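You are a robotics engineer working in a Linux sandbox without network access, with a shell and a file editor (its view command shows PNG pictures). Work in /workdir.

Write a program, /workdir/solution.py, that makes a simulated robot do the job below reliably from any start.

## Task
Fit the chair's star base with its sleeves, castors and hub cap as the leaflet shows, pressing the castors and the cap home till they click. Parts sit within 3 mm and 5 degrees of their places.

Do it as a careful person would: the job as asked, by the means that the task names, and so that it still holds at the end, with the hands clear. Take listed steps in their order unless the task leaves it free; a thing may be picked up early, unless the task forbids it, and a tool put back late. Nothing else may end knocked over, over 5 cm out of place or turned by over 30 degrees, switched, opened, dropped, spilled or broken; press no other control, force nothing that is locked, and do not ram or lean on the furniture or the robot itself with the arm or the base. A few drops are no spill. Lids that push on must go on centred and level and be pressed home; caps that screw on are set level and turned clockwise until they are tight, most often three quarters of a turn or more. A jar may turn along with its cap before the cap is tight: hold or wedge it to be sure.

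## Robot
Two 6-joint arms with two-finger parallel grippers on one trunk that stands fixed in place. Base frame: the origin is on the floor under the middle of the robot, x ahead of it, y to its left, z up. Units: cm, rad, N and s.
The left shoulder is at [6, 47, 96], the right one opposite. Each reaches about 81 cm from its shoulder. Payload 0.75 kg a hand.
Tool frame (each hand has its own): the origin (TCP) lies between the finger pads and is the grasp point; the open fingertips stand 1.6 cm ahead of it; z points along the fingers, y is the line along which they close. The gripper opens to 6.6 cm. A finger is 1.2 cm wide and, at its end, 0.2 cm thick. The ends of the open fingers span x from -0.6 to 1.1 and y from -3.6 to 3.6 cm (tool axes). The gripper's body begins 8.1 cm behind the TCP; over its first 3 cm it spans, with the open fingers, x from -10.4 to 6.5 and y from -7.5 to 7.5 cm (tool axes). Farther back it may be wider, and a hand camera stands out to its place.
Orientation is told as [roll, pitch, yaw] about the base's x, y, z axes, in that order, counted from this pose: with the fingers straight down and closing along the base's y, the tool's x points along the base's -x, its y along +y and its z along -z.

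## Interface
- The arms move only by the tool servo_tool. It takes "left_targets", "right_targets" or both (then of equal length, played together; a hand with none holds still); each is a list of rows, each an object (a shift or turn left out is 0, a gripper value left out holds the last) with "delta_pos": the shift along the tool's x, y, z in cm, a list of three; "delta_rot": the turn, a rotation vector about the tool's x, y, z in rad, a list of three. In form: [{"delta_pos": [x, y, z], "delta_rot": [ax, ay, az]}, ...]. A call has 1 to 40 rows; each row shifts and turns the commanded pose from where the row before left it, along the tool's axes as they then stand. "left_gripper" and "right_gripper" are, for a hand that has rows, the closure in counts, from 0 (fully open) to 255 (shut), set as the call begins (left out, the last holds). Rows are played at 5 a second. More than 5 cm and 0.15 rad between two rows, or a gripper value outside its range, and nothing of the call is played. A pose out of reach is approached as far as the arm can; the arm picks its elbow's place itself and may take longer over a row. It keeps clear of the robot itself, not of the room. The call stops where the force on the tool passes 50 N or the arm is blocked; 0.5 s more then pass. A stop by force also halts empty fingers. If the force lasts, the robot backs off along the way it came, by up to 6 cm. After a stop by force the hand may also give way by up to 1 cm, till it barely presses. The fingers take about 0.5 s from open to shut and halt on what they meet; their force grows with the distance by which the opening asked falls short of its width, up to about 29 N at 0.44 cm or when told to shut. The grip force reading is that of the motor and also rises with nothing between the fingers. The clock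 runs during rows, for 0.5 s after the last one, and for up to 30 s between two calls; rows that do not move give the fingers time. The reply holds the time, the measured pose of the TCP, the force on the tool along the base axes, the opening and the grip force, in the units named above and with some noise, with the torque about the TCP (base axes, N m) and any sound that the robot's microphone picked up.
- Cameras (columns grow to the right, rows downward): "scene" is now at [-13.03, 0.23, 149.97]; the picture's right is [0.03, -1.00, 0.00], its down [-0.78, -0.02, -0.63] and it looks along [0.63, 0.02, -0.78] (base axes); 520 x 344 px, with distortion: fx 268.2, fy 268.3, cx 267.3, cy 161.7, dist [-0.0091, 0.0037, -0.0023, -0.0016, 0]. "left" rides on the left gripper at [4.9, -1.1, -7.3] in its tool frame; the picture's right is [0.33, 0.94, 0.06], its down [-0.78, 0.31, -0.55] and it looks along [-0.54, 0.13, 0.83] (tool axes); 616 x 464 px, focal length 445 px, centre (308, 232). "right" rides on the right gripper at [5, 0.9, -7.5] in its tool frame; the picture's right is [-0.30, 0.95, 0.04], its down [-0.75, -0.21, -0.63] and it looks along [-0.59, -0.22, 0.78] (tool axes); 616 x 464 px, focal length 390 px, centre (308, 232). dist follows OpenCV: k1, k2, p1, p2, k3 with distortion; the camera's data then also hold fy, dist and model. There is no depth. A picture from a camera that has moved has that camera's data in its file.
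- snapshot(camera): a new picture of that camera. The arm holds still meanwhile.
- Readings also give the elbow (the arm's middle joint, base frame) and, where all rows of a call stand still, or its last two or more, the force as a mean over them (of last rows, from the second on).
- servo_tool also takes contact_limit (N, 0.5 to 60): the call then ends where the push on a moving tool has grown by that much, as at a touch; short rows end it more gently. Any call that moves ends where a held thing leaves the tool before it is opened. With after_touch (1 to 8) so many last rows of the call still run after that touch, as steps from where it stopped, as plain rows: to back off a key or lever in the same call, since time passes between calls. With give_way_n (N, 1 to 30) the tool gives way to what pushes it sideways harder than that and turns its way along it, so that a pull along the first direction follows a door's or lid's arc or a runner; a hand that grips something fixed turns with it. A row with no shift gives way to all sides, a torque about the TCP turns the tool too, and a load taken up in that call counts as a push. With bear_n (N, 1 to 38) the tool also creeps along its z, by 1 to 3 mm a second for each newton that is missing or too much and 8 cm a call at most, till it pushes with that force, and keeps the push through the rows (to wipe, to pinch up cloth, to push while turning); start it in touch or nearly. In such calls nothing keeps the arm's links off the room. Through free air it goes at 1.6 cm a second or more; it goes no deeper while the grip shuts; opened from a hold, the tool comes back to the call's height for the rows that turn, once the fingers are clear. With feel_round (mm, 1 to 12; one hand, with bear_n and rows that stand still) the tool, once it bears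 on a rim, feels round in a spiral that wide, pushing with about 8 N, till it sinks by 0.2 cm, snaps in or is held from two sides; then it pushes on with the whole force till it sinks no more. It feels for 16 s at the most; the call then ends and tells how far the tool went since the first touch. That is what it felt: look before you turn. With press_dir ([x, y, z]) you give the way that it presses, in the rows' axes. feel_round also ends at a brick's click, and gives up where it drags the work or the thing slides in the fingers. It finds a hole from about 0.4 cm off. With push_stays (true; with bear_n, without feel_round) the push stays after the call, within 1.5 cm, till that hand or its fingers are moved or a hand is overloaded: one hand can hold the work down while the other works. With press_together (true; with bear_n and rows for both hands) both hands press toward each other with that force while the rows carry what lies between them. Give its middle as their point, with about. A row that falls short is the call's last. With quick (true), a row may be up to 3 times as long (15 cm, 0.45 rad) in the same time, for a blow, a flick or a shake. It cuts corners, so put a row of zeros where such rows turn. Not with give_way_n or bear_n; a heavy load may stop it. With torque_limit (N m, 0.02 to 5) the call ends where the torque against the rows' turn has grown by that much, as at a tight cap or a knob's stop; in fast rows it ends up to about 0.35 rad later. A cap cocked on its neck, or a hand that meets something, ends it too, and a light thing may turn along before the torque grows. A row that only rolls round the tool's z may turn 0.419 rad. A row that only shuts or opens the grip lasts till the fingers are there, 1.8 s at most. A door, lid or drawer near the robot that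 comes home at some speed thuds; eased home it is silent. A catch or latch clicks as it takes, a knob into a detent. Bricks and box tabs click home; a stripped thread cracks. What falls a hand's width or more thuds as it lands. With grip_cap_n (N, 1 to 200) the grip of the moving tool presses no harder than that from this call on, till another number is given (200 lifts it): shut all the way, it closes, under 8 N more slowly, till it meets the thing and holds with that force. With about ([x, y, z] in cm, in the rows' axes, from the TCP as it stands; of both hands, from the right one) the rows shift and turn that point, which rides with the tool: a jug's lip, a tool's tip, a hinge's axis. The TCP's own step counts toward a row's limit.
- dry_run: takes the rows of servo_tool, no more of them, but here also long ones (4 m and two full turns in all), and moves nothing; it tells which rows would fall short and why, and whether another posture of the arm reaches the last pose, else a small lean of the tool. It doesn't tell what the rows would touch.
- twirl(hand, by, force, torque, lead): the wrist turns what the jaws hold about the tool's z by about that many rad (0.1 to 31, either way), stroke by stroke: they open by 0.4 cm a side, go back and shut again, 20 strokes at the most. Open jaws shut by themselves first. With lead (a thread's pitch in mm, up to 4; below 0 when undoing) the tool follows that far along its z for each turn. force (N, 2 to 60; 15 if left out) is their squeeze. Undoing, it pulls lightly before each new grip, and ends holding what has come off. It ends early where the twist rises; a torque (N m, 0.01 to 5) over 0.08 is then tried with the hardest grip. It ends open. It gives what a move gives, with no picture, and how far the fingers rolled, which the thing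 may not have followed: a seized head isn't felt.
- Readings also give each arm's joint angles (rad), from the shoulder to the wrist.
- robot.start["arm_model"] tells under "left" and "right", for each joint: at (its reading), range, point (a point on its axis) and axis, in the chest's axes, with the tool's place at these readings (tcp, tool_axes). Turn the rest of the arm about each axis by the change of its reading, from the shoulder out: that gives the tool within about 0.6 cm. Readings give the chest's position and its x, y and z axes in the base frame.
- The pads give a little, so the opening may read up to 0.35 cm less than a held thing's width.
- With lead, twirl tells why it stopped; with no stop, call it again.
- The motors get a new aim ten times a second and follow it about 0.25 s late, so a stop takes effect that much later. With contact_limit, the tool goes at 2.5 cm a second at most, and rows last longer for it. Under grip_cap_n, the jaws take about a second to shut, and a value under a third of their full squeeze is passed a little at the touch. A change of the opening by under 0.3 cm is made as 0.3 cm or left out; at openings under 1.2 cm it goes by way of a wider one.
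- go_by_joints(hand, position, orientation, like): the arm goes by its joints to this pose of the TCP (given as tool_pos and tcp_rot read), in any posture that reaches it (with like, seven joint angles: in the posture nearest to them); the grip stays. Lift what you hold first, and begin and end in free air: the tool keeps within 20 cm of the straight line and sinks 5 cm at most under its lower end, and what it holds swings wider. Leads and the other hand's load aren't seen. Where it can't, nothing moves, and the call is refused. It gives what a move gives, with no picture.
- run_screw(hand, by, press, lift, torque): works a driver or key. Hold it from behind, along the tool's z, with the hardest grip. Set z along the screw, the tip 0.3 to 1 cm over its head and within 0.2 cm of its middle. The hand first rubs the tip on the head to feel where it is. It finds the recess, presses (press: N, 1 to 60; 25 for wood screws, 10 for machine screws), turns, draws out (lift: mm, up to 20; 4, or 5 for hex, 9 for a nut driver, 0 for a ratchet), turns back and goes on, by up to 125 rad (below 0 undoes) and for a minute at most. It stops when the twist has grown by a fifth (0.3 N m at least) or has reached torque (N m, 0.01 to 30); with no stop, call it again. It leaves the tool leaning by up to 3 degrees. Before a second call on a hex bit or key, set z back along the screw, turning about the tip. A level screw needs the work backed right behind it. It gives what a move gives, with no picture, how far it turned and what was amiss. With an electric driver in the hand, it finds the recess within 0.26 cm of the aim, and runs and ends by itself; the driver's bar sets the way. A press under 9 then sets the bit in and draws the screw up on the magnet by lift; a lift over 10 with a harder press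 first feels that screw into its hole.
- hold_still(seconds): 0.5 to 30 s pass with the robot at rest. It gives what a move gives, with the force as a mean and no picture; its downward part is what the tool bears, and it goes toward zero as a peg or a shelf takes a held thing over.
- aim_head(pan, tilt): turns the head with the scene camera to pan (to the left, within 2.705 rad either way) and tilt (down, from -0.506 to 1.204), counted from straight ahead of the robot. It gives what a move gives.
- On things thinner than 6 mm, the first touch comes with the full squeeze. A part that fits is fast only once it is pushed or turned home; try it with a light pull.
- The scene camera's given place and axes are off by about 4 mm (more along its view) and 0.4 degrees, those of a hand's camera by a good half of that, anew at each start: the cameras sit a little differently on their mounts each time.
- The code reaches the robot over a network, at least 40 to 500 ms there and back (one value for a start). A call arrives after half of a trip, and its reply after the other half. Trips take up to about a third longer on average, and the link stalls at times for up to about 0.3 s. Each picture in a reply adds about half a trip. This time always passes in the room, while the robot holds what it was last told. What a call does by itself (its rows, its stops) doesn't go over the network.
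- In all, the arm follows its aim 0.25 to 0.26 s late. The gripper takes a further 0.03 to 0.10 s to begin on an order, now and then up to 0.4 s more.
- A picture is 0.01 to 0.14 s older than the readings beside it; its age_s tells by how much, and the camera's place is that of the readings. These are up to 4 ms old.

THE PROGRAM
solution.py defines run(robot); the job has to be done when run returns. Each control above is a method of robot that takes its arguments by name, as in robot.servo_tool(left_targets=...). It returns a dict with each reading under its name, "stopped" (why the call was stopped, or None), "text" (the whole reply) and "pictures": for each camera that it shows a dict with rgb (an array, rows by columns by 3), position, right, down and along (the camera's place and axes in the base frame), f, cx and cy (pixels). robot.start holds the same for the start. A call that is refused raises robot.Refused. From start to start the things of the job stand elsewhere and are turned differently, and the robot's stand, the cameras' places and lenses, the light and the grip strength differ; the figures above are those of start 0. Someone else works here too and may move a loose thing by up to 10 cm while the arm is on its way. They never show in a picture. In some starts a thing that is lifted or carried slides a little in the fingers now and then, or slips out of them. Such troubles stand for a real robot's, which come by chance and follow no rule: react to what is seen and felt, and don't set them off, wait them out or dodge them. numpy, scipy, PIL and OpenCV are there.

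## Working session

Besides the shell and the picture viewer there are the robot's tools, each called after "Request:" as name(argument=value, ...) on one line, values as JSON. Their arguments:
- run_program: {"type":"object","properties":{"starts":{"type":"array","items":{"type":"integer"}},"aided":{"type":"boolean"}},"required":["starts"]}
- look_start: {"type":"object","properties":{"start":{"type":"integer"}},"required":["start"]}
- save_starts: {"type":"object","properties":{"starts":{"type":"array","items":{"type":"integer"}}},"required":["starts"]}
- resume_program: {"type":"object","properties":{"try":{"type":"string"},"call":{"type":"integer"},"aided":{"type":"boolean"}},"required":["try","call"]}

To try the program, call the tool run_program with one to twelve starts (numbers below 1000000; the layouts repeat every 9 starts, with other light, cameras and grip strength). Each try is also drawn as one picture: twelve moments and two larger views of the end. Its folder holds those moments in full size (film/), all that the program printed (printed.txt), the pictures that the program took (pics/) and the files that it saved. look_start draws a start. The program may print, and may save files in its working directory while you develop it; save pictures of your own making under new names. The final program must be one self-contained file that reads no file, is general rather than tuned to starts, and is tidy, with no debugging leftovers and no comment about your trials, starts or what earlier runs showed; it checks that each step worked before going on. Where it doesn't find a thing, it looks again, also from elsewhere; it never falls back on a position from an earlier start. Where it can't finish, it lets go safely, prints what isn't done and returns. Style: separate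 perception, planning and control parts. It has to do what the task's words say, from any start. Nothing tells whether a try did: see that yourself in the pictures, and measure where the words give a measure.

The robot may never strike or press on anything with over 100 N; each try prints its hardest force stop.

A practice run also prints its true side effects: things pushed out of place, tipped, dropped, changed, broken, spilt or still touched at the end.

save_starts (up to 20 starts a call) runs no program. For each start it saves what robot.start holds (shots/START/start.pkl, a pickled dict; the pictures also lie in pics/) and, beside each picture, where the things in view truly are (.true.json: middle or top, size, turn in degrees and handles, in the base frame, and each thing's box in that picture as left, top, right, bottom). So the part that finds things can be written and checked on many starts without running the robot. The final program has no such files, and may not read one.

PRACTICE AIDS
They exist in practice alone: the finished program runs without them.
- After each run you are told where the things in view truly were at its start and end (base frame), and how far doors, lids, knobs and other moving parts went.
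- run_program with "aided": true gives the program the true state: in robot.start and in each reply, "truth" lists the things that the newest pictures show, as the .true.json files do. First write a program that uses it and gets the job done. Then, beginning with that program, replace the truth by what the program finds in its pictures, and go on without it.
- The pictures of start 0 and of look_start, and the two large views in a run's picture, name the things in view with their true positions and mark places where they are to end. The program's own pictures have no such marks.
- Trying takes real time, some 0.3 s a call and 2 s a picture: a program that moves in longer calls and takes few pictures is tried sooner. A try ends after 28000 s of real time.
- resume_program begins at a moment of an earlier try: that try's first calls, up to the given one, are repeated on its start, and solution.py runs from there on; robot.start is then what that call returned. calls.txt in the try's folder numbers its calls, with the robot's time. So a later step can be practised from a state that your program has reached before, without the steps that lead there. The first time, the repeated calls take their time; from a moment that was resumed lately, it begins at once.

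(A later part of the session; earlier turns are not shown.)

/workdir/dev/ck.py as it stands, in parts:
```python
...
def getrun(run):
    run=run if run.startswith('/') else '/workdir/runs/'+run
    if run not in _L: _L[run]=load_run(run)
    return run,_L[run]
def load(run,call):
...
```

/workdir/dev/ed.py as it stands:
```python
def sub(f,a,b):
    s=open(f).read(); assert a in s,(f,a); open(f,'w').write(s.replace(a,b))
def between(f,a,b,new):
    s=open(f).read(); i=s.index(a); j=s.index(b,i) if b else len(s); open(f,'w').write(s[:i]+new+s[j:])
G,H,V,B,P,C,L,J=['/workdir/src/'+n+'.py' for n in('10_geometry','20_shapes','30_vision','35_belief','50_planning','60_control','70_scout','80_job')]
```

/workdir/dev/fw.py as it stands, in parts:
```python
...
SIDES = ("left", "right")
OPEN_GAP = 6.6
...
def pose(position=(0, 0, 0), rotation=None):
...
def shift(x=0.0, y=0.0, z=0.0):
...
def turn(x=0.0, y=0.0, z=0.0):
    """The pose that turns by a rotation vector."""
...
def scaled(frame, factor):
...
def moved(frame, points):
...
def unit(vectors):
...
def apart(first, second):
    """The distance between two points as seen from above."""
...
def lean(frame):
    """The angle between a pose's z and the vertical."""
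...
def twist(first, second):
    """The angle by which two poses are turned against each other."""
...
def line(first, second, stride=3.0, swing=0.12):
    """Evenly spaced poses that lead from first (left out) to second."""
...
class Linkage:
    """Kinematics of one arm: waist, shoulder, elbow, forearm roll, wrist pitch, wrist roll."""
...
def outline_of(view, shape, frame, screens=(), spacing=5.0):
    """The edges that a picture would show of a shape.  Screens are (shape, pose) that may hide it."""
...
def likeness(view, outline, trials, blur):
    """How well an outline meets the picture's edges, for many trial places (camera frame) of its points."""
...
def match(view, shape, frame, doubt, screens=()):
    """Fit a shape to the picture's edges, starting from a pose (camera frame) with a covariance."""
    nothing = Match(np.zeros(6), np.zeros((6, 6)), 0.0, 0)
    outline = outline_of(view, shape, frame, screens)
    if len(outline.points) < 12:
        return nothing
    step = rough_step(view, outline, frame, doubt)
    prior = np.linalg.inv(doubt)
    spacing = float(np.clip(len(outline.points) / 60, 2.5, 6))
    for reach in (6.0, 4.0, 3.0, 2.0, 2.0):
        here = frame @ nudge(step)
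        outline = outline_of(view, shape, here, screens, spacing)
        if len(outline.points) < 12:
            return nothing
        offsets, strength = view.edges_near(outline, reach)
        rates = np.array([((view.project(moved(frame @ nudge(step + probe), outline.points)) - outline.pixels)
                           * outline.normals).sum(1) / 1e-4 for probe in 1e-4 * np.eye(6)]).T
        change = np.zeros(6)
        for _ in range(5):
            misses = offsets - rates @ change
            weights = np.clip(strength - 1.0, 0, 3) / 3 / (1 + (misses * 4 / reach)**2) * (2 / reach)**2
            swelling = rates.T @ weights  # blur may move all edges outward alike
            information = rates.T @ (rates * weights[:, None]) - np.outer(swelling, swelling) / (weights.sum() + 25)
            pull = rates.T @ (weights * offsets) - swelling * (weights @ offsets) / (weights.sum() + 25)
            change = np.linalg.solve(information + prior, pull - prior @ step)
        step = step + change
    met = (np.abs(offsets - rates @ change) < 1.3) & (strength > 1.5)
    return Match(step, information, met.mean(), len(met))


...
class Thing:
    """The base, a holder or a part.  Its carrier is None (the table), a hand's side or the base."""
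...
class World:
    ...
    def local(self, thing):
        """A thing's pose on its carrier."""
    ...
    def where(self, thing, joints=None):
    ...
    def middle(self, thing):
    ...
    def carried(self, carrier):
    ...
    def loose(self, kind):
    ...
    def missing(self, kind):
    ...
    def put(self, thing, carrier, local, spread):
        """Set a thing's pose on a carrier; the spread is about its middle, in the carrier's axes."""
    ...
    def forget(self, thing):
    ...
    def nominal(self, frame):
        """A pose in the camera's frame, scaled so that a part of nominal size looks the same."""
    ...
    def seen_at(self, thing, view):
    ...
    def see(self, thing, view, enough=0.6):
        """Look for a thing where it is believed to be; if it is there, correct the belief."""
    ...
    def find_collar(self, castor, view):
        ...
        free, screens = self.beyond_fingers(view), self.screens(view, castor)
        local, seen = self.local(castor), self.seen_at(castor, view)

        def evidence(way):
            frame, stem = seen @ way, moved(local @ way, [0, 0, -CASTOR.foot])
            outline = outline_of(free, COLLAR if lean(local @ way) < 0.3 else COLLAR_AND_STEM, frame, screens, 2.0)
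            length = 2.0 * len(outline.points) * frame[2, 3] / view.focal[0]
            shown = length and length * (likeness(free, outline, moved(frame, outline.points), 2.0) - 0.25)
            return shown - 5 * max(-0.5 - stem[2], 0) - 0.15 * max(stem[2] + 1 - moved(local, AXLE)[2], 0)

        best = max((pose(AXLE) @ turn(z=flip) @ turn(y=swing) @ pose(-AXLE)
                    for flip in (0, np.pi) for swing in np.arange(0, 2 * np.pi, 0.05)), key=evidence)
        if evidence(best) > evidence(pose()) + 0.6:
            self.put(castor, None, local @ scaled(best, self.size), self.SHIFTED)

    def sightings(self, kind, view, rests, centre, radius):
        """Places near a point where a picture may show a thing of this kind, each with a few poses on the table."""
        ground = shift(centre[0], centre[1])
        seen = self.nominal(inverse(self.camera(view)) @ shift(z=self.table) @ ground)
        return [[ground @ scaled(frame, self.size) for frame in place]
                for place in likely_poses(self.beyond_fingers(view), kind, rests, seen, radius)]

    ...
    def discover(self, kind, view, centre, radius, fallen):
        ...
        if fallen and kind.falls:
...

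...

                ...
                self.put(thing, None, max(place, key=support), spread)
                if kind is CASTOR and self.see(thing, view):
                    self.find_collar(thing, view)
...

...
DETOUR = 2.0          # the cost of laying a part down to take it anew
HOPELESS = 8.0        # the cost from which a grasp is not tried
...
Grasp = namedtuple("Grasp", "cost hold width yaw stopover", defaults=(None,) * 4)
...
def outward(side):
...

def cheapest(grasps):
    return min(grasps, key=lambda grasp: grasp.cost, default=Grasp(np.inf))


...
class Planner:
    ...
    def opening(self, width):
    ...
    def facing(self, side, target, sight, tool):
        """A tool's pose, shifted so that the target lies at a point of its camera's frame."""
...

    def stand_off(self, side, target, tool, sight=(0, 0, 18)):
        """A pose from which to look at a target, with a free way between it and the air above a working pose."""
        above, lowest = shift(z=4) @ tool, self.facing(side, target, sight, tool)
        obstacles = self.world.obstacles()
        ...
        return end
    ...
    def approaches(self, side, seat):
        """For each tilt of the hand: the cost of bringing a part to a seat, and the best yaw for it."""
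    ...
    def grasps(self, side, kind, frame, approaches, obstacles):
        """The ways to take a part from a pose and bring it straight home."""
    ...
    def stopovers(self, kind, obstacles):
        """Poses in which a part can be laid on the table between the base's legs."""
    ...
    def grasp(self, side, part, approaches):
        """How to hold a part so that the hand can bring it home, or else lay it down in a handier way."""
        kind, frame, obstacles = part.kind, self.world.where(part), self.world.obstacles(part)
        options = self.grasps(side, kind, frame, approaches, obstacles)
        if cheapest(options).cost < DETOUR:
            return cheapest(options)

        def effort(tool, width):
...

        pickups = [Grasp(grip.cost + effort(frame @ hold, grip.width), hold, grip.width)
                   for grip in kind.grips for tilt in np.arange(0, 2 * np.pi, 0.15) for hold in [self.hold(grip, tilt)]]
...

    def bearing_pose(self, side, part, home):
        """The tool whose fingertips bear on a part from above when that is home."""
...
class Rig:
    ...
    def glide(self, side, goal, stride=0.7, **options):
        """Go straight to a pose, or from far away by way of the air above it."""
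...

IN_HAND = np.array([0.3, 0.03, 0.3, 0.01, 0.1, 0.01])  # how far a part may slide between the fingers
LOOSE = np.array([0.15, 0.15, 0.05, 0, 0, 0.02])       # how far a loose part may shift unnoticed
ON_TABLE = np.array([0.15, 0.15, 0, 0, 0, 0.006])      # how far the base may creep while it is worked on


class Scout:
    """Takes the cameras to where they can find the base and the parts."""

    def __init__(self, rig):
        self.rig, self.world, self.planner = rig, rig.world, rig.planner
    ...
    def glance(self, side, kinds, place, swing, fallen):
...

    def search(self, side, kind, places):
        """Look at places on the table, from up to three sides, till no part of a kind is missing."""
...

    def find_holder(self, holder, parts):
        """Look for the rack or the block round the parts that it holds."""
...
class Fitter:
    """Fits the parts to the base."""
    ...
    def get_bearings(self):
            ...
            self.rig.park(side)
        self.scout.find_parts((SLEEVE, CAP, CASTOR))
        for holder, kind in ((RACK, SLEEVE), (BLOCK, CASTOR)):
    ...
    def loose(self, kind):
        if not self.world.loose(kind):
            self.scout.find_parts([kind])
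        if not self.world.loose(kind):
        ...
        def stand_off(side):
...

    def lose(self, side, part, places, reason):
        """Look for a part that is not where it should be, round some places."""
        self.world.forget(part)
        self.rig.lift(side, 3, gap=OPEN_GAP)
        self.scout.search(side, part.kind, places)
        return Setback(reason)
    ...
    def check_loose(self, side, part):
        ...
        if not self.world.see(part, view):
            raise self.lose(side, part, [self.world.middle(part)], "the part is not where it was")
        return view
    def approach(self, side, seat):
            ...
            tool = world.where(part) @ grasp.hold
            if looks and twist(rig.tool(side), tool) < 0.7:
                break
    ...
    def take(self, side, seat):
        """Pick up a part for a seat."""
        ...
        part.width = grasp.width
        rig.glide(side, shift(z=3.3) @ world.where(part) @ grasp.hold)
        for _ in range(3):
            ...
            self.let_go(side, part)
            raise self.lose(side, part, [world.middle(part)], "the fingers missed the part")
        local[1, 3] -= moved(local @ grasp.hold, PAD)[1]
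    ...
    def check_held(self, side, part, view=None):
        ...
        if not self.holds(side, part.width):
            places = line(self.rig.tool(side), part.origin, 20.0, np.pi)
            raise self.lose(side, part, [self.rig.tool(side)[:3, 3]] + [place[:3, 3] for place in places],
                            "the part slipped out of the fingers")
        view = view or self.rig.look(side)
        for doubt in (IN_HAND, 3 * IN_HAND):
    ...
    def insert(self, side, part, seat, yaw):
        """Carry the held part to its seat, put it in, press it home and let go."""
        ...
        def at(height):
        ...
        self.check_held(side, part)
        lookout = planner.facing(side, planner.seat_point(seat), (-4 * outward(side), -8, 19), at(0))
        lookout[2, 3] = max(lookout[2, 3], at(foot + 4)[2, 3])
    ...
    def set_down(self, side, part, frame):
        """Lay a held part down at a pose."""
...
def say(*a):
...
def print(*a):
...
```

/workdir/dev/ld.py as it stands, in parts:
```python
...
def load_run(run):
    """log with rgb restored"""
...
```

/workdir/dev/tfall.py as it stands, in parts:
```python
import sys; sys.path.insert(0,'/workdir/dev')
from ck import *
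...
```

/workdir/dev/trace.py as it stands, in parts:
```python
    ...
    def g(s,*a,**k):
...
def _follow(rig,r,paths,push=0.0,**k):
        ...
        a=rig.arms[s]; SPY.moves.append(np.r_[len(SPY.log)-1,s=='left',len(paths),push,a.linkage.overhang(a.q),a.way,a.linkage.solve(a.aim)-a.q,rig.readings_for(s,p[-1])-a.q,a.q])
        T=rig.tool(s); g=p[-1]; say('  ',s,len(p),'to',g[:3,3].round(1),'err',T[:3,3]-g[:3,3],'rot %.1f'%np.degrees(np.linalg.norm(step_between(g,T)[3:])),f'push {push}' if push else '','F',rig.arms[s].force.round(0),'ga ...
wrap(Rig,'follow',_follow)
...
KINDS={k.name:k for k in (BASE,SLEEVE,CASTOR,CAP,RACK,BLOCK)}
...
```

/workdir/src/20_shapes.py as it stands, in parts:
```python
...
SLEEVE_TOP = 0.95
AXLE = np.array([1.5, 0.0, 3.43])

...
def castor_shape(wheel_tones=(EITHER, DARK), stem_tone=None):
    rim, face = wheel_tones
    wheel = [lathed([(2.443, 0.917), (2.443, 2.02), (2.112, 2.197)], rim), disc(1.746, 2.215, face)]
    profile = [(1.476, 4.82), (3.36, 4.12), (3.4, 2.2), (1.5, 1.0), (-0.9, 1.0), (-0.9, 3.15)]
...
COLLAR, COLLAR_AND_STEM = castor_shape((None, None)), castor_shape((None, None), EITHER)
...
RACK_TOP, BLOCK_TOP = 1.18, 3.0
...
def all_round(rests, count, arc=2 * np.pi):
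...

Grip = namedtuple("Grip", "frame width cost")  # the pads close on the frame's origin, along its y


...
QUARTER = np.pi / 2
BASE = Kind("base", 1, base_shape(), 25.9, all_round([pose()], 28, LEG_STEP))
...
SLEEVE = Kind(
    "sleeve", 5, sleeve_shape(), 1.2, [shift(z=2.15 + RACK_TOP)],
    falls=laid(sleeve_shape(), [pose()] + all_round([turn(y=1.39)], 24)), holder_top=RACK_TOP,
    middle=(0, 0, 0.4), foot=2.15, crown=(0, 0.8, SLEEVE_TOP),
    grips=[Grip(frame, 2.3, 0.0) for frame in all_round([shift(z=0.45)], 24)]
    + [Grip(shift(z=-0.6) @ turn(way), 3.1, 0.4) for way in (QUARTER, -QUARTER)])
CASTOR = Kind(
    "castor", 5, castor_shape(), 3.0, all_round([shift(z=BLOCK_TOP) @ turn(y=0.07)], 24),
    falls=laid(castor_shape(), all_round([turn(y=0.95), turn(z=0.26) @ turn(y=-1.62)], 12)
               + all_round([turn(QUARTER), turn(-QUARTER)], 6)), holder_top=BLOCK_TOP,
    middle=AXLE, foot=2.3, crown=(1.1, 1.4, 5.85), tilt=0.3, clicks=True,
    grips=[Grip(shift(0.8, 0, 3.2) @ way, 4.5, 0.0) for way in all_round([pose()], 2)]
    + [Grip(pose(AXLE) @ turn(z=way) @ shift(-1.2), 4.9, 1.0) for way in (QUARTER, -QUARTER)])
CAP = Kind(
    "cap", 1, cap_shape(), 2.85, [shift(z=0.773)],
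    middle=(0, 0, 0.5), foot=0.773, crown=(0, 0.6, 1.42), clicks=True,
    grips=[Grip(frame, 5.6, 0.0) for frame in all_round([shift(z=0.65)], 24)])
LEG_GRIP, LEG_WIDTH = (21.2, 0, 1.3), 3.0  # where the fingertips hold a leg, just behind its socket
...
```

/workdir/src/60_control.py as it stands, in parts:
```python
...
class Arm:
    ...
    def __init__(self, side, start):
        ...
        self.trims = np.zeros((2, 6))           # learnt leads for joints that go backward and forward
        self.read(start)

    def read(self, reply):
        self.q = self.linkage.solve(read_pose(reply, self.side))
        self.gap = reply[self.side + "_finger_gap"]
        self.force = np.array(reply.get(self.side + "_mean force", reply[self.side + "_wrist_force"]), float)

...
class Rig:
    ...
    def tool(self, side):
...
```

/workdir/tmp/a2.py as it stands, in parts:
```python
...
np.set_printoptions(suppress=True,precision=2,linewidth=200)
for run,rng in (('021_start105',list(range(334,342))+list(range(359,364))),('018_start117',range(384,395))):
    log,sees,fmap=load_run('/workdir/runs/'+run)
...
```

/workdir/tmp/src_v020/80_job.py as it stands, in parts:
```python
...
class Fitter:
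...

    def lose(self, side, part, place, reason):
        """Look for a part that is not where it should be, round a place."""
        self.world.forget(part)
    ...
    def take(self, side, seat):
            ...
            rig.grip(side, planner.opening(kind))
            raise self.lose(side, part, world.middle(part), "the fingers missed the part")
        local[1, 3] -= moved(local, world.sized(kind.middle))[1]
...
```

View /workdir/tmp/m1.png

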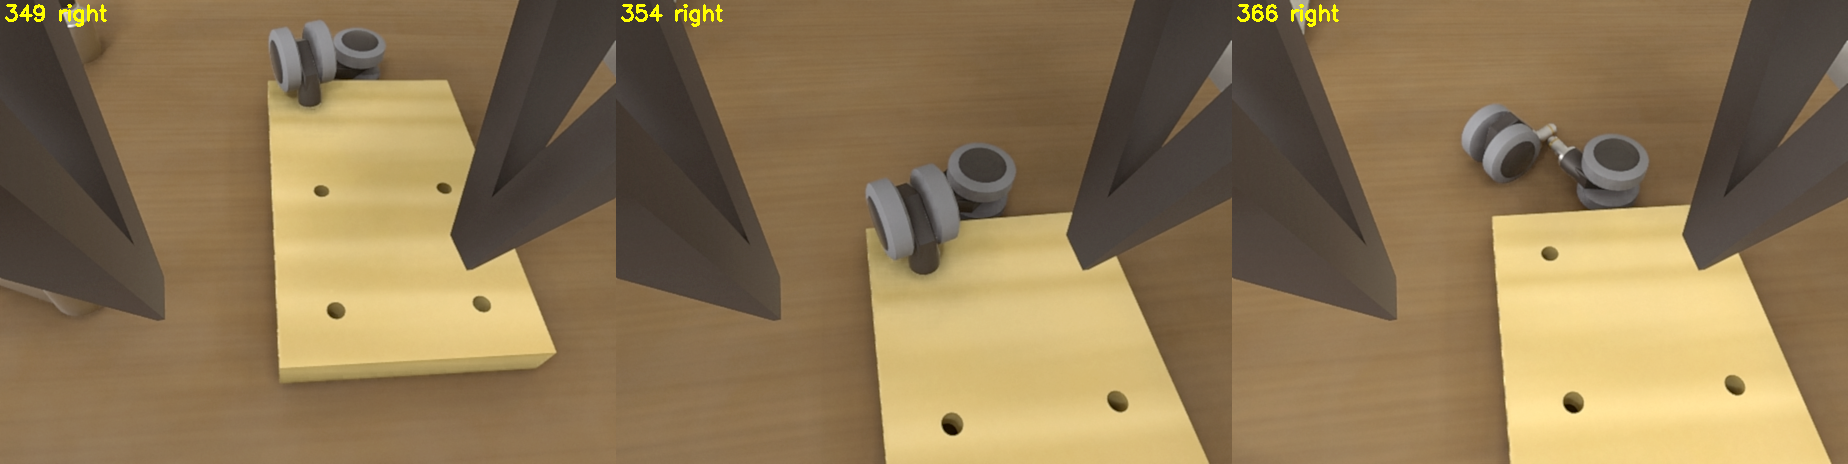

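```bash
cd /workdir && cat > tmp/e.py <<'E'
import sys; sys.path.insert(0,'/workdir/dev')
from ed import *
sub(H,'''Grip = namedtuple("Grip", "frame width cost")  # the pads close on the frame's origin, along its y
''','''# The pads close on the frame's origin, along its y; the hand can tilt about that line through an arc.
Grip = namedtuple("Grip", "frame width cost arc", defaults=(0.0, 2 * np.pi))
''')
sub(H,'Grip(frame, 2.3, 0.0)','Grip(frame, 2.3)'); sub(H,'Grip(frame, 5.6, 0.0)','Grip(frame, 5.6)')
sub(H,'[pose()] + all_round([turn(y=1.39)], 24)','[pose(), turn(y=np.pi)] + all_round([turn(y=1.39)], 24)')
sub(H,'''way, 4.5, 0.0) for way in all_round([pose()], 2)]
    + [Grip(pose(AXLE) @ turn(z=way) @ shift(-1.2), 4.9, 1.0) for way in (QUARTER, -QUARTER)])''',
'''way, 4.5) for way in all_round([pose()], 2)]
    + [Grip(pose(AXLE) @ turn(y=swing) @ turn(z=way) @ shift(-1.5), 4.9, 1.0, np.pi)
       for swing in np.arange(12) * np.pi / 6 for way in (QUARTER, -QUARTER)])''')
between(P,'        pickups = [Grasp(grip.cost + effort','    def bearing_pose','''        pickups = sorted((Grasp(grip.cost / 2 + effort(frame @ hold, grip.width), hold, grip.width)
                          for grip in kind.grips for tilt in np.arange(0, grip.arc, 0.13)
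                          for hold in [self.hold(grip, tilt)]), key=cost_of)
        sequels = [cheapest(self.grasps(side, kind, stopover, approaches, obstacles))._replace(stopover=stopover)
                   for stopover in self.stopovers(kind, obstacles)]
        for sequel, pickup in product(sorted(sequels, key=cost_of), pickups):
            cost = pickup.cost + sequel.cost + 0.5
            if cost < min(best.cost, HOPELESS):
                cost += effort(sequel.stopover @ pickup.hold, pickup.width)
                best = cheapest([best, pickup._replace(cost=cost, stopover=sequel.stopover)])
        return best

    def next_part(self, side, parts, approaches):
        """A part that lies between the base's legs; else the nearest, unless another is much easier to take."""
        world, costs = self.world, []
        hub, shoulder = world.middle(world.base), world.linkages[side].shoulder
        parts = [part for part in parts if apart(world.middle(part), hub) < world.size * BASE.radius] or parts
        parts = sorted(parts, key=lambda part: apart(world.middle(part), shoulder))
        for part in parts:
            costs.append(self.grasp(side, part, approaches).cost)
            if costs[-1] < DETOUR:
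                break
        return parts[np.argmin(costs)]

''')
sub(P,'''        options = self.grasps(side, kind, frame, approaches, obstacles)
        if cheapest(options).cost < DETOUR:
            return cheapest(options)
''','''        best = cheapest(self.grasps(side, kind, frame, approaches, obstacles))
        if best.cost < DETOUR:
            return best
''')
sub(P,'''def cheapest(grasps):
    return min(grasps, key=lambda grasp: grasp.cost, default=Grasp(np.inf))''','''def cost_of(grasp):
    return grasp.cost


def cheapest(grasps):
    return min(grasps, key=cost_of, default=Grasp(np.inf))''')
between(B,'        local, seen = self.local(castor), self.seen_at(castor, view)','    def sightings','''        local, seen = self.local(castor), self.seen_at(castor, view)
        level = moved(self.nominal(local), AXLE)[2] - WHEEL_RADIUS
        in_block = level > BLOCK_TOP + 0.45

        def evidence(way):
            frame, stem_height = seen @ way, moved(self.nominal(local) @ way, [0, 0, -CASTOR.foot])[2] - level
            if lean(local @ way) > 0.2 if in_block else stem_height < -0.7:
                return -np.inf
            outline = outline_of(free, COLLAR if in_block else COLLAR_AND_STEM, frame, screens, 2.0)
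            length = 2.0 * len(outline.points) * frame[2, 3] / view.focal[0]
            shown = length and length * (likeness(free, outline, moved(frame, outline.points), 2.0) - 0.25)
            return shown - 0.15 * max(stem_height - 1.4, 0)

        best = max((pose(AXLE) @ turn(z=flip) @ turn(y=swing) @ pose(-AXLE)
                    for flip in (0, np.pi) for swing in np.arange(0, 2 * np.pi, 0.05)), key=evidence)
        if evidence(best) > evidence(pose()) + 0.6:
            self.put(castor, None, local @ scaled(best, self.size), self.SHIFTED)

''')
sub(B,'if kind is CASTOR and self.see(thing, view):','if fallen and kind is CASTOR and self.see(thing, view):')
sub(H,'AXLE = np.array([1.5, 0.0, 3.43])','AXLE, WHEEL_RADIUS = np.array([1.5, 0.0, 3.43]), 2.443')
sub(H,'[(2.443, 0.917), (2.443, 2.02), (2.112, 2.197)]','[(WHEEL_RADIUS, 0.917), (WHEEL_RADIUS, 2.02), (2.112, 2.197)]')
between(L,'IN_HAND = np','\n\n\nclass Scout','''IN_HAND = np.array([0.3, 0.03, 0.3, 0.01, 0.1, 0.01])     # how far a part may slide between the fingers
LOOSE = np.array([0.15, 0.15, 0.08, 0.015, 0.015, 0.03])  # how far a loose part may shift unnoticed
ON_TABLE = np.array([0.15, 0.15, 0, 0, 0, 0.006])         # how far the base may creep while it is worked on''')
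sub(V,'''    met = (np.abs(offsets - rates @ change) < 1.3) & (strength > 1.5)
''','''    tolerance = np.clip(0.04 * view.focal[0] / moved(here, outline.points)[:, 2], 1.3, 1.8)
    met = (np.abs(offsets - rates @ change) < tolerance) & (strength > 1.5)
''')
between(L,'    def search(self','    def find_holder','''    def spots(self, lanes, rows):
        """Places on both sides of the base, each with the hand that looks there."""
        hub = self.world.middle(self.world.base)
        return [(side, (ahead, hub[1] + lane * outward(side))) for lane, side, ahead in product(lanes, SIDES, rows)]

    def search(self, side, kind, place):
        """Look for a lost part at a place and round it, from up to three sides."""
        nearby = sorted(self.spots((16, 38, 56), (34, 52, 70)), key=lambda spot: apart(spot[1], place))
        for swing, (side, place) in product((0.0, 0.7, -0.7), [(side, place)] + nearby[1:5]):
            if self.world.missing(kind):
                self.glance(side, [kind], place, swing, True)

    def find_parts(self, kinds, fallen):
        """Search the table: first where parts are set out ready, then all over and from other sides."""
        tour = [(spot, 0.0, fallen) for spot in self.spots((38, 52), (41, 58))]
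        tour += [(spot, swing, True) for swing in (0.6, -0.6) for spot in self.spots((38, 56, 14), (34, 52, 70))]
        for (side, place), swing, fallen in tour:
            wanted = [kind for kind in kinds if self.world.missing(kind)]
            if wanted:
                self.glance(side, wanted, place, swing, fallen)

''')
sub(J,'self.scout.find_parts((SLEEVE, CAP, CASTOR))','self.scout.find_parts((SLEEVE, CAP, CASTOR), False)')
sub(J,'self.scout.find_parts([kind])','self.scout.find_parts([kind], True)')
sub(J,'''    def lose(self, side, part, places, reason):
        """Look for a part that is not where it should be, round some places."""''','''    def lose(self, side, part, place, reason):
        """Look round a place for a part that is not where it should be."""''')
sub(J,'self.scout.search(side, part.kind, places)','self.scout.search(side, part.kind, place)')
sub(J,'[self.world.middle(part)], "the part is not','self.world.middle(part), "the part is not')
sub(J,'[world.middle(part)], "the fingers','world.middle(part), "the fingers')
between(J,'            places = line(self.rig.tool(side), part.origin','        view = view or self.rig.look','''            raise self.lose(side, part, self.rig.arms[side].last_hold, "the part slipped out of the fingers")
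''')
sub(C,'''        self.gap = reply[self.side + "_finger_gap"]
''','''        if self.gap > 1.0:
            self.last_hold = reply[self.side + "_tool_pos"]
        self.gap = reply[self.side + "_finger_gap"]
''')
sub(C,'''        self.read(start)
''','''        self.gap, self.last_hold = OPEN_GAP, None  # the opening; where the fingers last had room for a part
        self.read(start)
''')
E
python3 tmp/e.py; grep -n 'force' src/60_control.py | head; cat dev/b.sh; bash dev/b.sh; cat dev/tfall.py; cat dev/res.py
```

```text
28:        self.way, self.push = np.zeros(6), 0.0  # each joint's sense of motion, from -1 to 1; the downward force
38:        self.force = np.array(reply.get(self.side + "_mean force", reply[self.side + "_wrist_force"]), float)
51:        """The aims that take the joints through a list of angles, while the downward push grows to a force."""
53:        for q, force in zip(course, np.linspace(self.push, push, len(course) + 1)[1:]):
55:            aims.append(self.linkage.forward(q + self.lead(q) + force * self.linkage.levers(q, FINGERTIP) / STIFFNESS))
cd /workdir; cat src/[1-8]*.py > dev/final.py; cat dev/final.py dev/debug.py dev/trace.py $@ > dev/fw.py; cp dev/fw.py solution.py; python3 -c "import solution"
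import sys; sys.path.insert(0,'/workdir/dev')
from ck import *
from drops import drops
from mont import mont
import time
P=fw._print; want=sys.argv[1]; part=int(sys.argv[2]); ims=[]
CEN={'castor':(1.45,0,1.79),'sleeve':(0,0,-0.6),'cap':(0,0,.32)}
for n,(run,kind,cs) in enumerate([d for d in drops() if d[1]==want]):
    if len(sys.argv)>3:
        if f'{run[-1]}:{cs[0]}' not in sys.argv[3:]: continue
    elif n%2!=part: continue
    K=fw.KINDS[kind]
    if kind=='sleeve' and not any(t['tilt']>10 for c in cs for t in getrun(run)[1][0][c][2]['truth']): continue
    for c in cs[:3 if kind=='sleeve' else 2]:
        f,a=load(run,c); w=f.world; v=view_of(f,run,c); t0=time.time()
        for th in w.carried(None): w.see(th,v,.75)
        old=list(w.things); w.discover(K,v,a[2],18,True); out=[]
        tr=[t for t in v.truth if t['name']==fw.NAMES[kind]]; used=set()
        im=v.raw[...,::-1].copy()
        for th in w.loose(K):
            W=w.where(th); cen=moved(W,w.sized(CEN[kind])); d=[np.linalg.norm(cen-t['centre']) for t in tr]; i=int(np.argmin(d)) if d else -1
            if d and d[i]<3.5: used.add(i)
            if th not in old:
                for p in outline_of(v,K.shape,w.seen_at(th,v),(),3.0).pixels: cv2.circle(im,tuple(np.rint(p).astype(int).tolist()),1,(0,255,0),-1)
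                out.append(('  ' if d and d[i]<1.6 and abs(np.degrees(lean(W))-tr[i]['tilt'])<15 else 'XX')+'[%.1f lean %.0f/%d]'%(d[i] if d else 99,np.degrees(lean(W)),tr[i]['tilt'] if d else -1))
        miss=[(t['centre'][:2],t['tilt']) for i,t in enumerate(tr) if i not in used and apart(t['centre'],a[2])<18 and t['tilt']>10]
        P(run[-1],cs[0],c,'%.0fs'%(time.time()-t0),*out,'MISSED' if miss else '',*miss,flush=True)
        im=im[::-1,::-1].copy(); cv2.putText(im,f'{run[-1]} {c}',(4,28),0,1,(0,255,255),2); ims.append(im)
mont(ims,f'/workdir/tmp/m{part+1}.png',min(4,len(ims)),0.66)

# ---- resume from a checkpoint
def _resume(robot):
    f,a=restore(CK)
    for arm in f.rig.arms.values():
        if not hasattr(arm,'trims'): arm.trims=np.zeros((2,6))
    try: BODY(f,*a)
    except Trouble as t: print('Stopped',t)
    f.stand_clear()
def run(robot): spied(robot,_resume)
```

```bash
cd /workdir && cat > tmp/e.py <<'E'
import sys; sys.path.insert(0,'/workdir/dev')
from ed import *
sub(C,'''        self.force = np.array(reply.get(self.side + "_mean force", reply[self.side + "_wrist_force"]), float)\n''','')
sub('/workdir/dev/trace.py',"rig.arms[s].force.round(0)","np.round(r.get(s+'_mean force',r[s+'_wrist_force']))")
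E
python3 tmp/e.py; bash dev/b.sh; cat > dev/treach.py <<'E'
import sys; sys.path.insert(0,'/workdir/dev')
from ck import *
import time
P=fw._print; fw.say=lambda *a:None
run='021_start105'; cks=sorted(int(f.split('_')[-1][:-4]) for f in glob.glob('/workdir/runs/'+run+'/ck_*'))
K=fw.KINDS[sys.argv[1]]
for c in cks[::-1]:
    f,a=load(run,c)
    if len(a)==2 and a[1].kind is K: break
side,seat=a; w,p=f.world,f.planner
P([(t.kind.name,w.middle(t).round().tolist()) for t in w.carried(None)])
for t in w.loose(K): w.forget(t)
ap=p.approaches(side,seat); P({round(float(k),2):round(float(v[0]),2) for k,v in ap.items()})
for x,y,z in eval(sys.argv[2]):
    out=[]; t0=time.time()
    for fall in K.falls:
        th=Thing(K); w.put(th,None,shift(x,y,z)@shift(*-moved(fall,K.middle)[:2])@scaled(fall,w.size),w.SHIFTED); g=p.grasp(side,th,ap); w.forget(th)
        out.append('--' if g.cost>HOPELESS else ('s' if g.stopover is not None else 'd' if g.width==K.grips[0].width else 't')+'%.0f'%g.cost)
    P((x,y),' '.join(out),'%.1fs'%((time.time()-t0)/len(out)),flush=True)
E
(python3 dev/treach.py castor '[(50,-43,3),(68,-43,0),(72,-35,0),(76,-45,0),(79,-45,0),(33,-43,0),(55,-60,0),(70,-20,0)]' > tmp/o1.txt &  python3 dev/treach.py sleeve '[(30,36,0),(42,46,0),(55,46,0),(66,40,0),(72,36,0),(33,10,0)]' > tmp/o2.txt; wait); cat tmp/o1.txt tmp/o2.txt
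```

```text
Still running in the background as job /tmp/bash_jobs.1000/7cc20808b495 (pid 7262).
```

```bash
cd /workdir && cat tmp/o1.txt tmp/o2.txt; top -bn1 | head -12
```

```text
[('base', [52.0, 0.0, 74.0]), ('cap', [53.0, 45.0, 75.0]), ('castor', [54.0, -49.0, 80.0]), ('castor', [64.0, -38.0, 80.0]), ('rack', [45.0, 35.0, 74.0]), ('block', [51.0, -44.0, 74.0])]
{0.1: 0.2, 0.15: 0.15, 0.2: 0.1, 0.25: 0.05, 0.3: 0.0, 0.35: 0.05, 0.4: 0.1, 0.45: 0.15, 0.5: 0.2, 0.55: 0.43, 0.6: 0.52, 0.65: 0.63, 0.7: 0.7, 0.75: 0.76, 0.8: 0.82, 0.85: 0.88, 0.9: 0.95}
(50, -43) d0 d0 d0 d0 d0 d0 s1 d0 d0 d0 d0 d0 s2 d1 d1 d1 d1 s2 s2 d1 d1 d1 d1 s2 t2 t2 t2 t2 t2 t2 t2 t2 t2 t2 t2 t2 0.4s
(68, -43) s1 s1 s4 s2 s4 d0 d0 d0 d2 s2 s4 s2 s2 s7 s5 s3 s8 s2 s2 s6 s5 s3 s8 s2 s3 s3 s3 s3 t2 t2 s3 t2 t2 s3 s3 s3 1.5s
(72, -35) s1 s2 s2 s2 s2 s4 d0 d0 s4 s2 s2 -- s3 -- s4 s5 s4 s3 s3 s5 s3 s3 s3 s3 s3 s4 s4 s4 t2 t2 s4 t2 t2 s4 s4 s4 1.6s
(76, -45) s2 -- -- s2 s4 -- s2 -- s4 s3 s3 -- -- -- s4 s4 -- -- s3 s6 s4 s3 -- -- s4 s4 s4 s4 s4 s4 s4 s4 s4 s4 s4 s4 1.6s
(79, -45) -- -- -- -- -- -- -- -- -- -- -- -- -- -- -- -- -- -- -- -- -- -- -- -- -- -- -- -- -- -- -- -- -- -- -- -- 1.6s
(33, -43) d0 d0 d0 d0 d1 d1 d1 d1 d1 d0 d0 d0 s2 s2 d1 s2 s2 s2 s2 s2 s2 d2 s2 s2 t2 t2 t2 t2 s2 s3 t2 s3 s3 t2 t2 t2 0.7s
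(55, -60) d1 d0 d0 d0 d0 d0 d0 d0 d0 d0 d0 d1 d1 d1 d1 s2 s2 s2 s2 s2 s2 s2 s2 s2 t2 s3 s3 t2 s3 t2 t2 s3 t2 t2 s3 s3 0.9s
(70, -20) s4 s2 -- s3 s3 s4 -- d0 s7 s3 s2 -- d2 -- -- s5 s4 s5 s3 -- s6 s3 s3 -- s3 s4 s4 s4 s4 t2 s4 s3 t2 s4 s4 s4 1.7s
[('base', [52.0, 1.0, 74.0]), ('sleeve', [57.0, 37.0, 78.0]), ('cap', [53.0, 45.0, 75.0]), ('castor', [53.0, -39.0, 80.0]), ('castor', [53.0, -49.0, 80.0]), ('castor', [43.0, -40.0, 80.0]), ('castor', [43.0, -50.0, 80.0]), ('castor', [64.0, -39.0, 79.0]), ('rack', [45.0, 35.0, 74.0]), ('block', [51.0, -44.0, 74.0])]
{0.1: 0.0, 0.15: 0.05, 0.2: 0.1, 0.25: 0.15, 0.3: 0.2, 0.35: 0.25, 0.4: 0.34, 0.45: 0.47, 0.5: 0.54, 0.55: 0.67, 0.6: 0.75, 0.65: 0.82, 0.7: 0.89, 0.75: 0.95, 0.8: 1.01, 0.85: 1.07, 0.9: 1.14}
(30, 36) d0 -- d2 d2 d3 d4 d5 d5 s5 s6 s5 s3 s2 s2 s2 s3 s5 s5 s5 s5 s5 d4 d4 d2 d2 d2 5.1s
(42, 46) d0 -- d1 d1 d1 d1 d1 d1 d1 d1 d1 d1 d1 s2 s2 s2 d1 d1 d1 d1 d1 d1 d1 d1 d1 d1 1.0s
(55, 46) d2 -- -- -- s8 d7 d8 -- -- -- -- -- -- -- -- -- -- -- -- -- -- -- -- -- -- -- 6.4s
(66, 40) d0 -- s2 s2 s2 s2 s4 s4 d3 d3 d1 d1 d1 d1 d1 d1 d1 d1 d3 d3 s4 s4 s2 s2 s2 s2 4.3s
(72, 36) d1 -- s2 s3 s7 -- -- -- -- -- -- d4 d1 d1 d1 d1 d4 -- -- -- -- -- -- s8 s3 s2 5.2s
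top - 19:00:35 up  7:14,  0 users,  load average: 1.60, 1.36, 1.05
Tasks: 90 total, 2 running, 88 sleep, 0 d-sleep, 0 stopped, 0 zombie
%Cpu(s): 50.0 us,  2.4 sy,  0.0 ni, 45.2 id,  0.0 wa,  0.0 hi,  0.0 si,  2.4 st 
MiB Mem :   3983.7 total,   3480.3 free,    438.5 used,    302.0 buff/cache     
MiB Swap:      0.0 total,      0.0 free,      0.0 used.   3545.3 avail Mem 

  PID USER      PR  NI    VIRT    RES    SHR S  %CPU  %MEM     TIME+ COMMAND
 7276 agent     20   0  501688 107328  45968 R  98.6   2.6   9:38.43 python3.13
    1 root      10 -10   66444  14092  10092 S   0.0   0.3   1:21.60 process_a+
    2 root      20   0       0      0      0 S   0.0   0.0   0:00.00 kthreadd
    3 root      20   0       0      0      0 S   0.0   0.0   0:00.00 pool_work+
    4 root       0 -20       0      0      0 I   0.0   0.0   0:00.00 kworker/R+
```

```bash
cd /workdir && kill -- -$(cat /tmp/bash_jobs.1000/7cc20808b495/pid) 2>/dev/null; cat dev/drops.py; tail -50 runs/019_start1/solution.py; cat > tmp/a3.py <<'E'
import sys; sys.path.insert(0,'/workdir/dev')
from ld import *
for i in range(1,9):
    log,sees,fmap=load_run(f'/workdir/runs/019_start{i}'); seen={}
    for n,a,r in log:
        for t in r.get('truth') or []:
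            if t['name']=='twin castor' and t['tilt']>20: seen[(round(t['centre'][0]/2),round(t['centre'][1]/2))]=t
    print(i,[(round(t['centre'][0]),round(t['centre'][1]),'d%.0f'%np.hypot(t['centre'][0]-6,t['centre'][1]+47),t['tilt']) for t in seen.values()])
import fw
L=fw.Linkage(log[0][2]['arm_model']['right'],log[0][2]['chest position']); print(L.shoulder,L.upper,L.fore,L.hand,L.limits)
E
python3 tmp/a3.py
```

```text
import sys,re; sys.path.insert(0,'/workdir/dev')
from ld import *
def drops():
    out=[]
    for run in sorted(glob.glob('/workdir/runs/019_start*')):
        for l in open(run+'/trace.txt'):
            m=re.match(r'\[(\d+) \d+s\] DROP (\w+)',l)
            if m:
                c=int(m[1]); cks=sorted(int(re.findall(r'ck_(\d+)',f)[0]) for f in glob.glob(run+'/ck_*.pkl'))
                out.append((run,m[2],[k for k in cks if k>c][:3]))
    return out
if __name__=='__main__':
    from mont import mont
    ims=[]; L={}
    for run,kind,cs in drops():
        if kind!=sys.argv[1]: continue
        if run not in L: L[run]=load_run(run)
        log,sees,fmap=L[run]; f=[f for (j,c),f in fmap.items() if j==cs[0]][0]
        im=cv2.imread(f)[::-1,::-1][:,90:530].copy(); cv2.putText(im,f'{run[-1]} {cs[0]}',(4,28),0,1,(0,255,255),2); ims.append(im)
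    mont(ims,'/workdir/tmp/m1.png',6,0.62)
    print(log[cs[0]][2]['truth'][:2])
def _follow(rig,r,paths,push=0.0,**k):
    for s,p in paths.items():
        a=rig.arms[s]; SPY.moves.append(np.r_[len(SPY.log)-1,s=='left',len(paths),push,a.linkage.overhang(a.q),a.way,a.linkage.solve(a.aim)-a.q,rig.readings_for(s,p[-1])-a.q,a.q])
        T=rig.tool(s); g=p[-1]; say('  ',s,len(p),'to',g[:3,3].round(1),'err',T[:3,3]-g[:3,3],'rot %.1f'%np.degrees(np.linalg.norm(step_between(g,T)[3:])),f'push {push}' if push else '','F',rig.arms[s].force.round(0),'gap',rig.arms[s].gap)
wrap(Rig,'follow',_follow)
wrap(Planner,'grasp',lambda p,g,side,part,seat: say('GRASP',seat.name,p.world.middle(part),'tilt %.0f'%np.degrees(np.pi-lean(g.hold)),'yaw %.0f'%np.degrees(heading(-(p.world.where(part)@g.hold)[:,0])),'seat yaw %.0f'%np.degrees(g.yaw)))
wrap(Planner,'working_pose',lambda p,f: say('WORKING',f[:3,3],np.degrees(heading(f[:,0])),'hub',p.world.middle(p.world.base),'size',p.world.size,[(t.kind.name,p.world.middle(t).round(1).tolist()) for t in p.world.things]))
wrap(Planner,'turning_hold',lambda p,h,side,*a: say('HOLD',side,'tilt %.0f'%np.degrees(np.pi-lean(h))))
wrap(Fitter,'height_over',lambda f,h,part,seat: say('HEIGHT %.2f'%h,seat.name,'tip',(moved(f.world.where(part,f.rig.joints()),[0,0,-part.kind.foot*f.world.size])-f.planner.seat_point(seat))[:2]))
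wrap(Fitter,'make_sure',lambda f,r,side,part,seat,*a: say('HOME',seat.name,f.world.local(part)[:3,3]-f.world.sized(seat.point),'lean %.1f'%np.degrees(lean(f.world.local(part)))))
wrap(Fitter,'turn_base',None,lambda f,*a: say('TURN',*a))
wrap(Fitter,'drag_base',lambda f,r,legs,goal: say('MISS',f.world.local(f.world.base)[:2,3]-goal[:2,3],'%.1f'%np.degrees(step_between(goal,f.world.local(f.world.base))[5])))
wrap(World,'sightings'); wrap(Rig,'look')
KINDS={k.name:k for k in (BASE,SLEEVE,CASTOR,CAP)}
class _P(pickle.Pickler):
    def persistent_id(s,o):
        if isinstance(o,Kind): return 'kind '+o.name
        if isinstance(o,Spy): return 'robot'
        if isinstance(o,type) and globals().get(o.__name__) is o and o.__module__==__name__: return 'class '+o.__name__
class _U(pickle.Unpickler):
    def persistent_load(s,i): return SPY if i=='robot' else KINDS[i[5:]] if i.startswith('kind') else globals()[i[6:]]
def checkpoint(f,*a):
    try:
        with open(f'ck_{len(SPY.log)-1}.pkl','wb') as h: _P(h).dump((f,a))
    except Exception as e: print('no checkpoint',e)
def restore(path): return _U(open(path,'rb')).load()
wrap(Fitter,'fit',None,checkpoint); wrap(Fitter,'turn_base',None,checkpoint); wrap(Fitter,'insert',None,checkpoint)
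_run=run
def run(robot):
    spied(robot,_run); say('cpu',{k:round(v) for k,v in CPU.items() if v>2})

def _drop(robot):
    f=Fitter(robot); f.get_bearings(); rig,w,p=f.rig,f.world,f.planner
    rng=np.random.default_rng(int(w.size*1e6)); far=rng.random()<0.4
    for kind in (SLEEVE,CASTOR,CAP):
        side=f.hand_for(kind); seat=HUB_SEAT if kind is CAP else leg_seat(kind,-outward(side))
        for i in range(3 if kind is not CAP else 1):
            if not w.loose(kind): break
            if kind is not CAP and i: w.forget(min(w.loose(kind), key=lambda t: apart(w.middle(t), w.linkages[side].shoulder)))
            if not w.loose(kind): break
            try: part,g=f.take(side,seat)
            except Setback: continue
            if far: rig.glide(side,shift(0,-8*outward(side),6)@rig.tool(side),2.0)
            else: rig.glide(side,shift(*rng.normal(size=2)*0.4)@rig.tool(side))
            place=rig.tool(side)[:3,3]; rig.grip(side,OPEN_GAP,rest=8); w.forget(part); rig.lift(side,3)
            say('DROP',kind.name,place,far)
            for swing in (0,0.7,-0.7):
                v=f.scout.view_from(side,p.viewpoint(side,np.r_[place[:2],w.table+3],33,swing)); checkpoint(f,side,kind,place)
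    f.stand_clear()
def run(robot): spied(robot,_drop)
1 [(31, -46, 'd25', 37), (62, -46, 'd56', 171), (72, -24, 'd70', 93)]
2 [(39, -43, 'd33', 37), (78, -41, 'd72', 93), (83, -31, 'd79', 93)]
3 [(20, -45, 'd14', 81), (40, -48, 'd35', 46), (72, -41, 'd67', 90)]
4 [(36, -50, 'd30', 153), (64, -54, 'd58', 93), (74, -46, 'd68', 93)]
5 [(37, -60, 'd34', 90), (64, -48, 'd58', 93), (78, -42, 'd72', 90)]
6 [(48, -42, 'd42', 93), (58, -49, 'd53', 51), (83, -34, 'd78', 93)]
7 [(46, -38, 'd41', 46), (77, -35, 'd72', 51), (70, -36, 'd65', 90)]
8 [(31, -36, 'd27', 37), (25, -37, 'd21', 90), (35, -41, 'd30', 90), (78, -22, 'd76', 93)]
[  6. -47.  96.] [ 5.96 -0.   30.  ] 30.000263332177603 19.971634885506994 [[-3.05  3.05]
 [-1.82  1.22]
 [ 0.03  3.11]
 [-3.05  3.05]
 [-1.83  2.2 ]
 [-3.05  3.05]]
```

```bash
cd /workdir && cat > tmp/e.py <<'E'
import sys; sys.path.insert(0,'/workdir/dev')
from ed import *
sub(P,'''def cost_of(grasp):''','''def backed(tool, distance):
    """A tool's pose, drawn back halfway between straight up and along its fingers."""
    return pose(distance * unit([0, 0, 1] - tool[:3, 2])) @ tool


def righted(tool):
    """A tool's pose, tilted so little that its camera looks down on the work."""
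    axis = unit(np.cross(tool[:3, 2], [0, 0, -1]))
    return tool @ turn(*(max(np.pi - lean(tool) - 0.45, 0) * axis @ tool[:3, :3]))


def cost_of(grasp):''')
sub(P,'''    def stand_off(self, side, target, tool, sight=(0, 0, 18)):''','''    def stand_off(self, side, target, tool):''')
sub(P,'shift(z=4) @ tool, self.facing(side, target, sight, tool)','backed(tool, 4), self.facing(side, target, (0, 0, 18), righted(tool))')
sub(J,'if looks and twist(rig.tool(side), tool) < 0.7:','if looks and twist(rig.tool(side), righted(tool)) < 0.6:')
sub(J,'rig.glide(side, shift(z=3.3) @ world.where(part) @ grasp.hold)','rig.glide(side, backed(world.where(part) @ grasp.hold, 3.4))')
sub(J,'(-4 * outward(side), -8, 19), at(0))','(-4 * outward(side), -8, 19), righted(at(0)))')
E
python3 tmp/e.py; cat > dev/sab.py <<'E'

# ---- sabotage
_take=Fitter.take; _fit=Fitter.fit; DONE=set(); RNG=[]
def take(f,side,seat):
    part,g=_take(f,side,seat)
    if not RNG: RNG.append(np.random.default_rng(int(f.world.size*1e6)))
    rng=RNG[0]; rig=f.rig
    if seat.name not in DONE and seat.kind.name in SAB and lean(part.origin)<0.3:
        DONE.add(seat.name)
        if seat.kind is SLEEVE:
            a=rng.uniform(0,6.28); rig.glide(side,shift(3*np.cos(a),2*np.sin(a),0)@rig.tool(side)@turn(y=0.2))
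        elif rng.random()<0.3: rig.glide(side,shift(0,0,6)@rig.tool(side),2.0)
        rig.grip(side,f.planner.opening(part.width)-1,rest=2); rig.grip(side,0,rest=3); say('SABOTAGE',seat.name)
    return part,g
def fit(f,side,seat):
    try: _fit(f,side,seat)
    except Trouble as t:
        print('FAILED',seat.name,t)
        for part in f.world.carried(side): f.set_down(side,part,part.origin)
Fitter.take=take; Fitter.fit=fit
E
echo "SAB=('sleeve','castor','cap')" > tmp/s.py; bash dev/b.sh dev/sab.py tmp/s.py
```

```text
(no output)
```

Request:
run_program(starts=[1,3], aided=true)

```text
start 1: the program ran to its end; ended at 2351 s after 781 calls; force stops 0; side effects: castor sleeve on the floor; picture: runs/022_start1/film.png
truly, at the start (base frame, cm): star base middle [53.3, 0.7, 76.1], turned -89.0 degrees; castor sleeve middle [30.2, 37.1, 76.3], turned -73.0 degrees; castor sleeve middle [38.7, 36.6, 76.3], turned -106.0 degrees; castor sleeve middle [42.5, 36.0, 76.3], turned -102.0 degrees; castor sleeve middle [46.5, 36.5, 76.3], turned -82.0 degrees; castor sleeve middle [53.0, 35.9, 76.3], turned -72.0 degrees; twin castor middle [35.0, -36.2, 78.2], turned 0.0 degrees; twin castor middle [35.1, -45.9, 78.2], turned 0.0 degrees; twin castor middle [45.0, -36.2, 78.2], turned 0.0 degrees; twin castor middle [45.1, -45.8, 78.2], turned 0.0 degrees; twin castor middle [55.1, -36.1, 78.2], turned 0.0 degrees; hub cap middle [38.4, 51.4, 74.6], turned 106.0 degrees
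truly, at the end (base frame, cm): 
[77] sleeve of leg 5: the part slipped out of the fingers; trying again
[159] sleeve of leg 1: the part slipped out of the fingers; trying again
[241] sleeve of leg 2: the part slipped out of the fingers; trying again
[312] FAILED sleeve of leg 3 the left hand cannot get at a sleeve
[312] FAILED sleeve of leg 4 the left hand cannot get at a sleeve
[326] castor of leg 5: the part slipped out of the fingers; trying again
[381] castor of leg 4: the part slipped out of the fingers; trying again
[415] castor of leg 4: the part is not in its seat; trying again
[449] castor of leg 4: the part is not in its seat; trying again
[519] FAILED castor of leg 4 the castor of leg 4 does not go home
[551] castor of leg 3: the part slipped out of the fingers; trying again
[585] castor of leg 3: the part is not in its seat; trying again
[633] castor of leg 2: the part is not where it was; trying again
[670] castor of leg 2: the part is not in its seat; trying again
[737] FAILED castor of leg 1 the right camera does not find the base
[781] Not done: sleeve of leg 3, sleeve of leg 4, castor of leg 1, castor of leg 4

start 3: the program ran to its end; ended at 1660 s after 749 calls; force stops 0; side effects: none; picture: runs/022_start3/film.png
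truly, at the start (base frame, cm): star base middle [53.2, 1.2, 76.0], turned -97.0 degrees; castor sleeve middle [42.4, 36.7, 76.1], turned -86.0 degrees; castor sleeve middle [47.1, 33.4, 76.1], turned -102.0 degrees; castor sleeve middle [51.2, 33.2, 76.1], turned -81.0 degrees; castor sleeve middle [57.8, 32.9, 76.1], turned -92.0 degrees; castor sleeve middle [62.2, 35.4, 76.1], turned -102.0 degrees; twin castor middle [37.0, -38.5, 77.9], turned -5.0 degrees; twin castor middle [36.2, -47.5, 77.9], turned -5.0 degrees; twin castor middle [46.3, -39.4, 77.9], turned -5.0 degrees; twin castor middle [45.5, -48.4, 77.9], turned -5.0 degrees; twin castor middle [55.7, -40.3, 77.9], turned -5.0 degrees; hub cap middle [51.6, 40.7, 74.6], turned 96.0 degrees
truly, at the end (base frame, cm): star base middle [49.7, 0.2, 76.0], turned -94.0 degrees; castor sleeve middle [35.1, 44.3, 75.0], turned -23.0 degrees; castor sleeve middle [43.3, -21.3, 76.9], turned -76.0 degrees; castor sleeve middle [69.5, -14.7, 76.9], turned 105.0 degrees; twin castor middle [69.8, 12.4, 79.1], turned 173.0 degrees; twin castor middle [45.5, 21.2, 80.2], turned -124.0 degrees; twin castor middle [44.5, -20.5, 80.2], turned 34.0 degrees; twin castor middle [69.1, -13.3, 80.2], turned 106.0 degrees; twin castor middle [29.6, 2.9, 80.2], turned 64.0 degrees; hub cap middle [51.9, 0.0, 78.7], turned 126.0 degrees
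[57] sleeve of leg 5: the part slipped out of the fingers; trying again
[111] sleeve of leg 1: the part slipped out of the fingers; trying again
[155] sleeve of leg 1: the part does not enter its seat; trying again
[238] sleeve of leg 2: the part slipped out of the fingers; trying again
[313] sleeve of leg 3: the part slipped out of the fingers; trying again
[356] sleeve of leg 3: the part does not enter its seat; trying again
[390] FAILED sleeve of leg 4 the left hand cannot get at a sleeve
[404] castor of leg 5: the part slipped out of the fingers; trying again
[467] castor of leg 4: the part slipped out of the fingers; trying again
[522] FAILED castor of leg 4 the castor of leg 4 does not go home
[553] castor of leg 3: the part slipped out of the fingers; trying again
[623] castor of leg 2: the part slipped out of the fingers; trying again
[630] castor of leg 2: the part is not where it was; trying again
[672] castor of leg 1: the part slipped out of the fingers; trying again
[715] hub cap: the part slipped out of the fingers; trying again
[749] Not done: sleeve of leg 4, castor of leg 4
```

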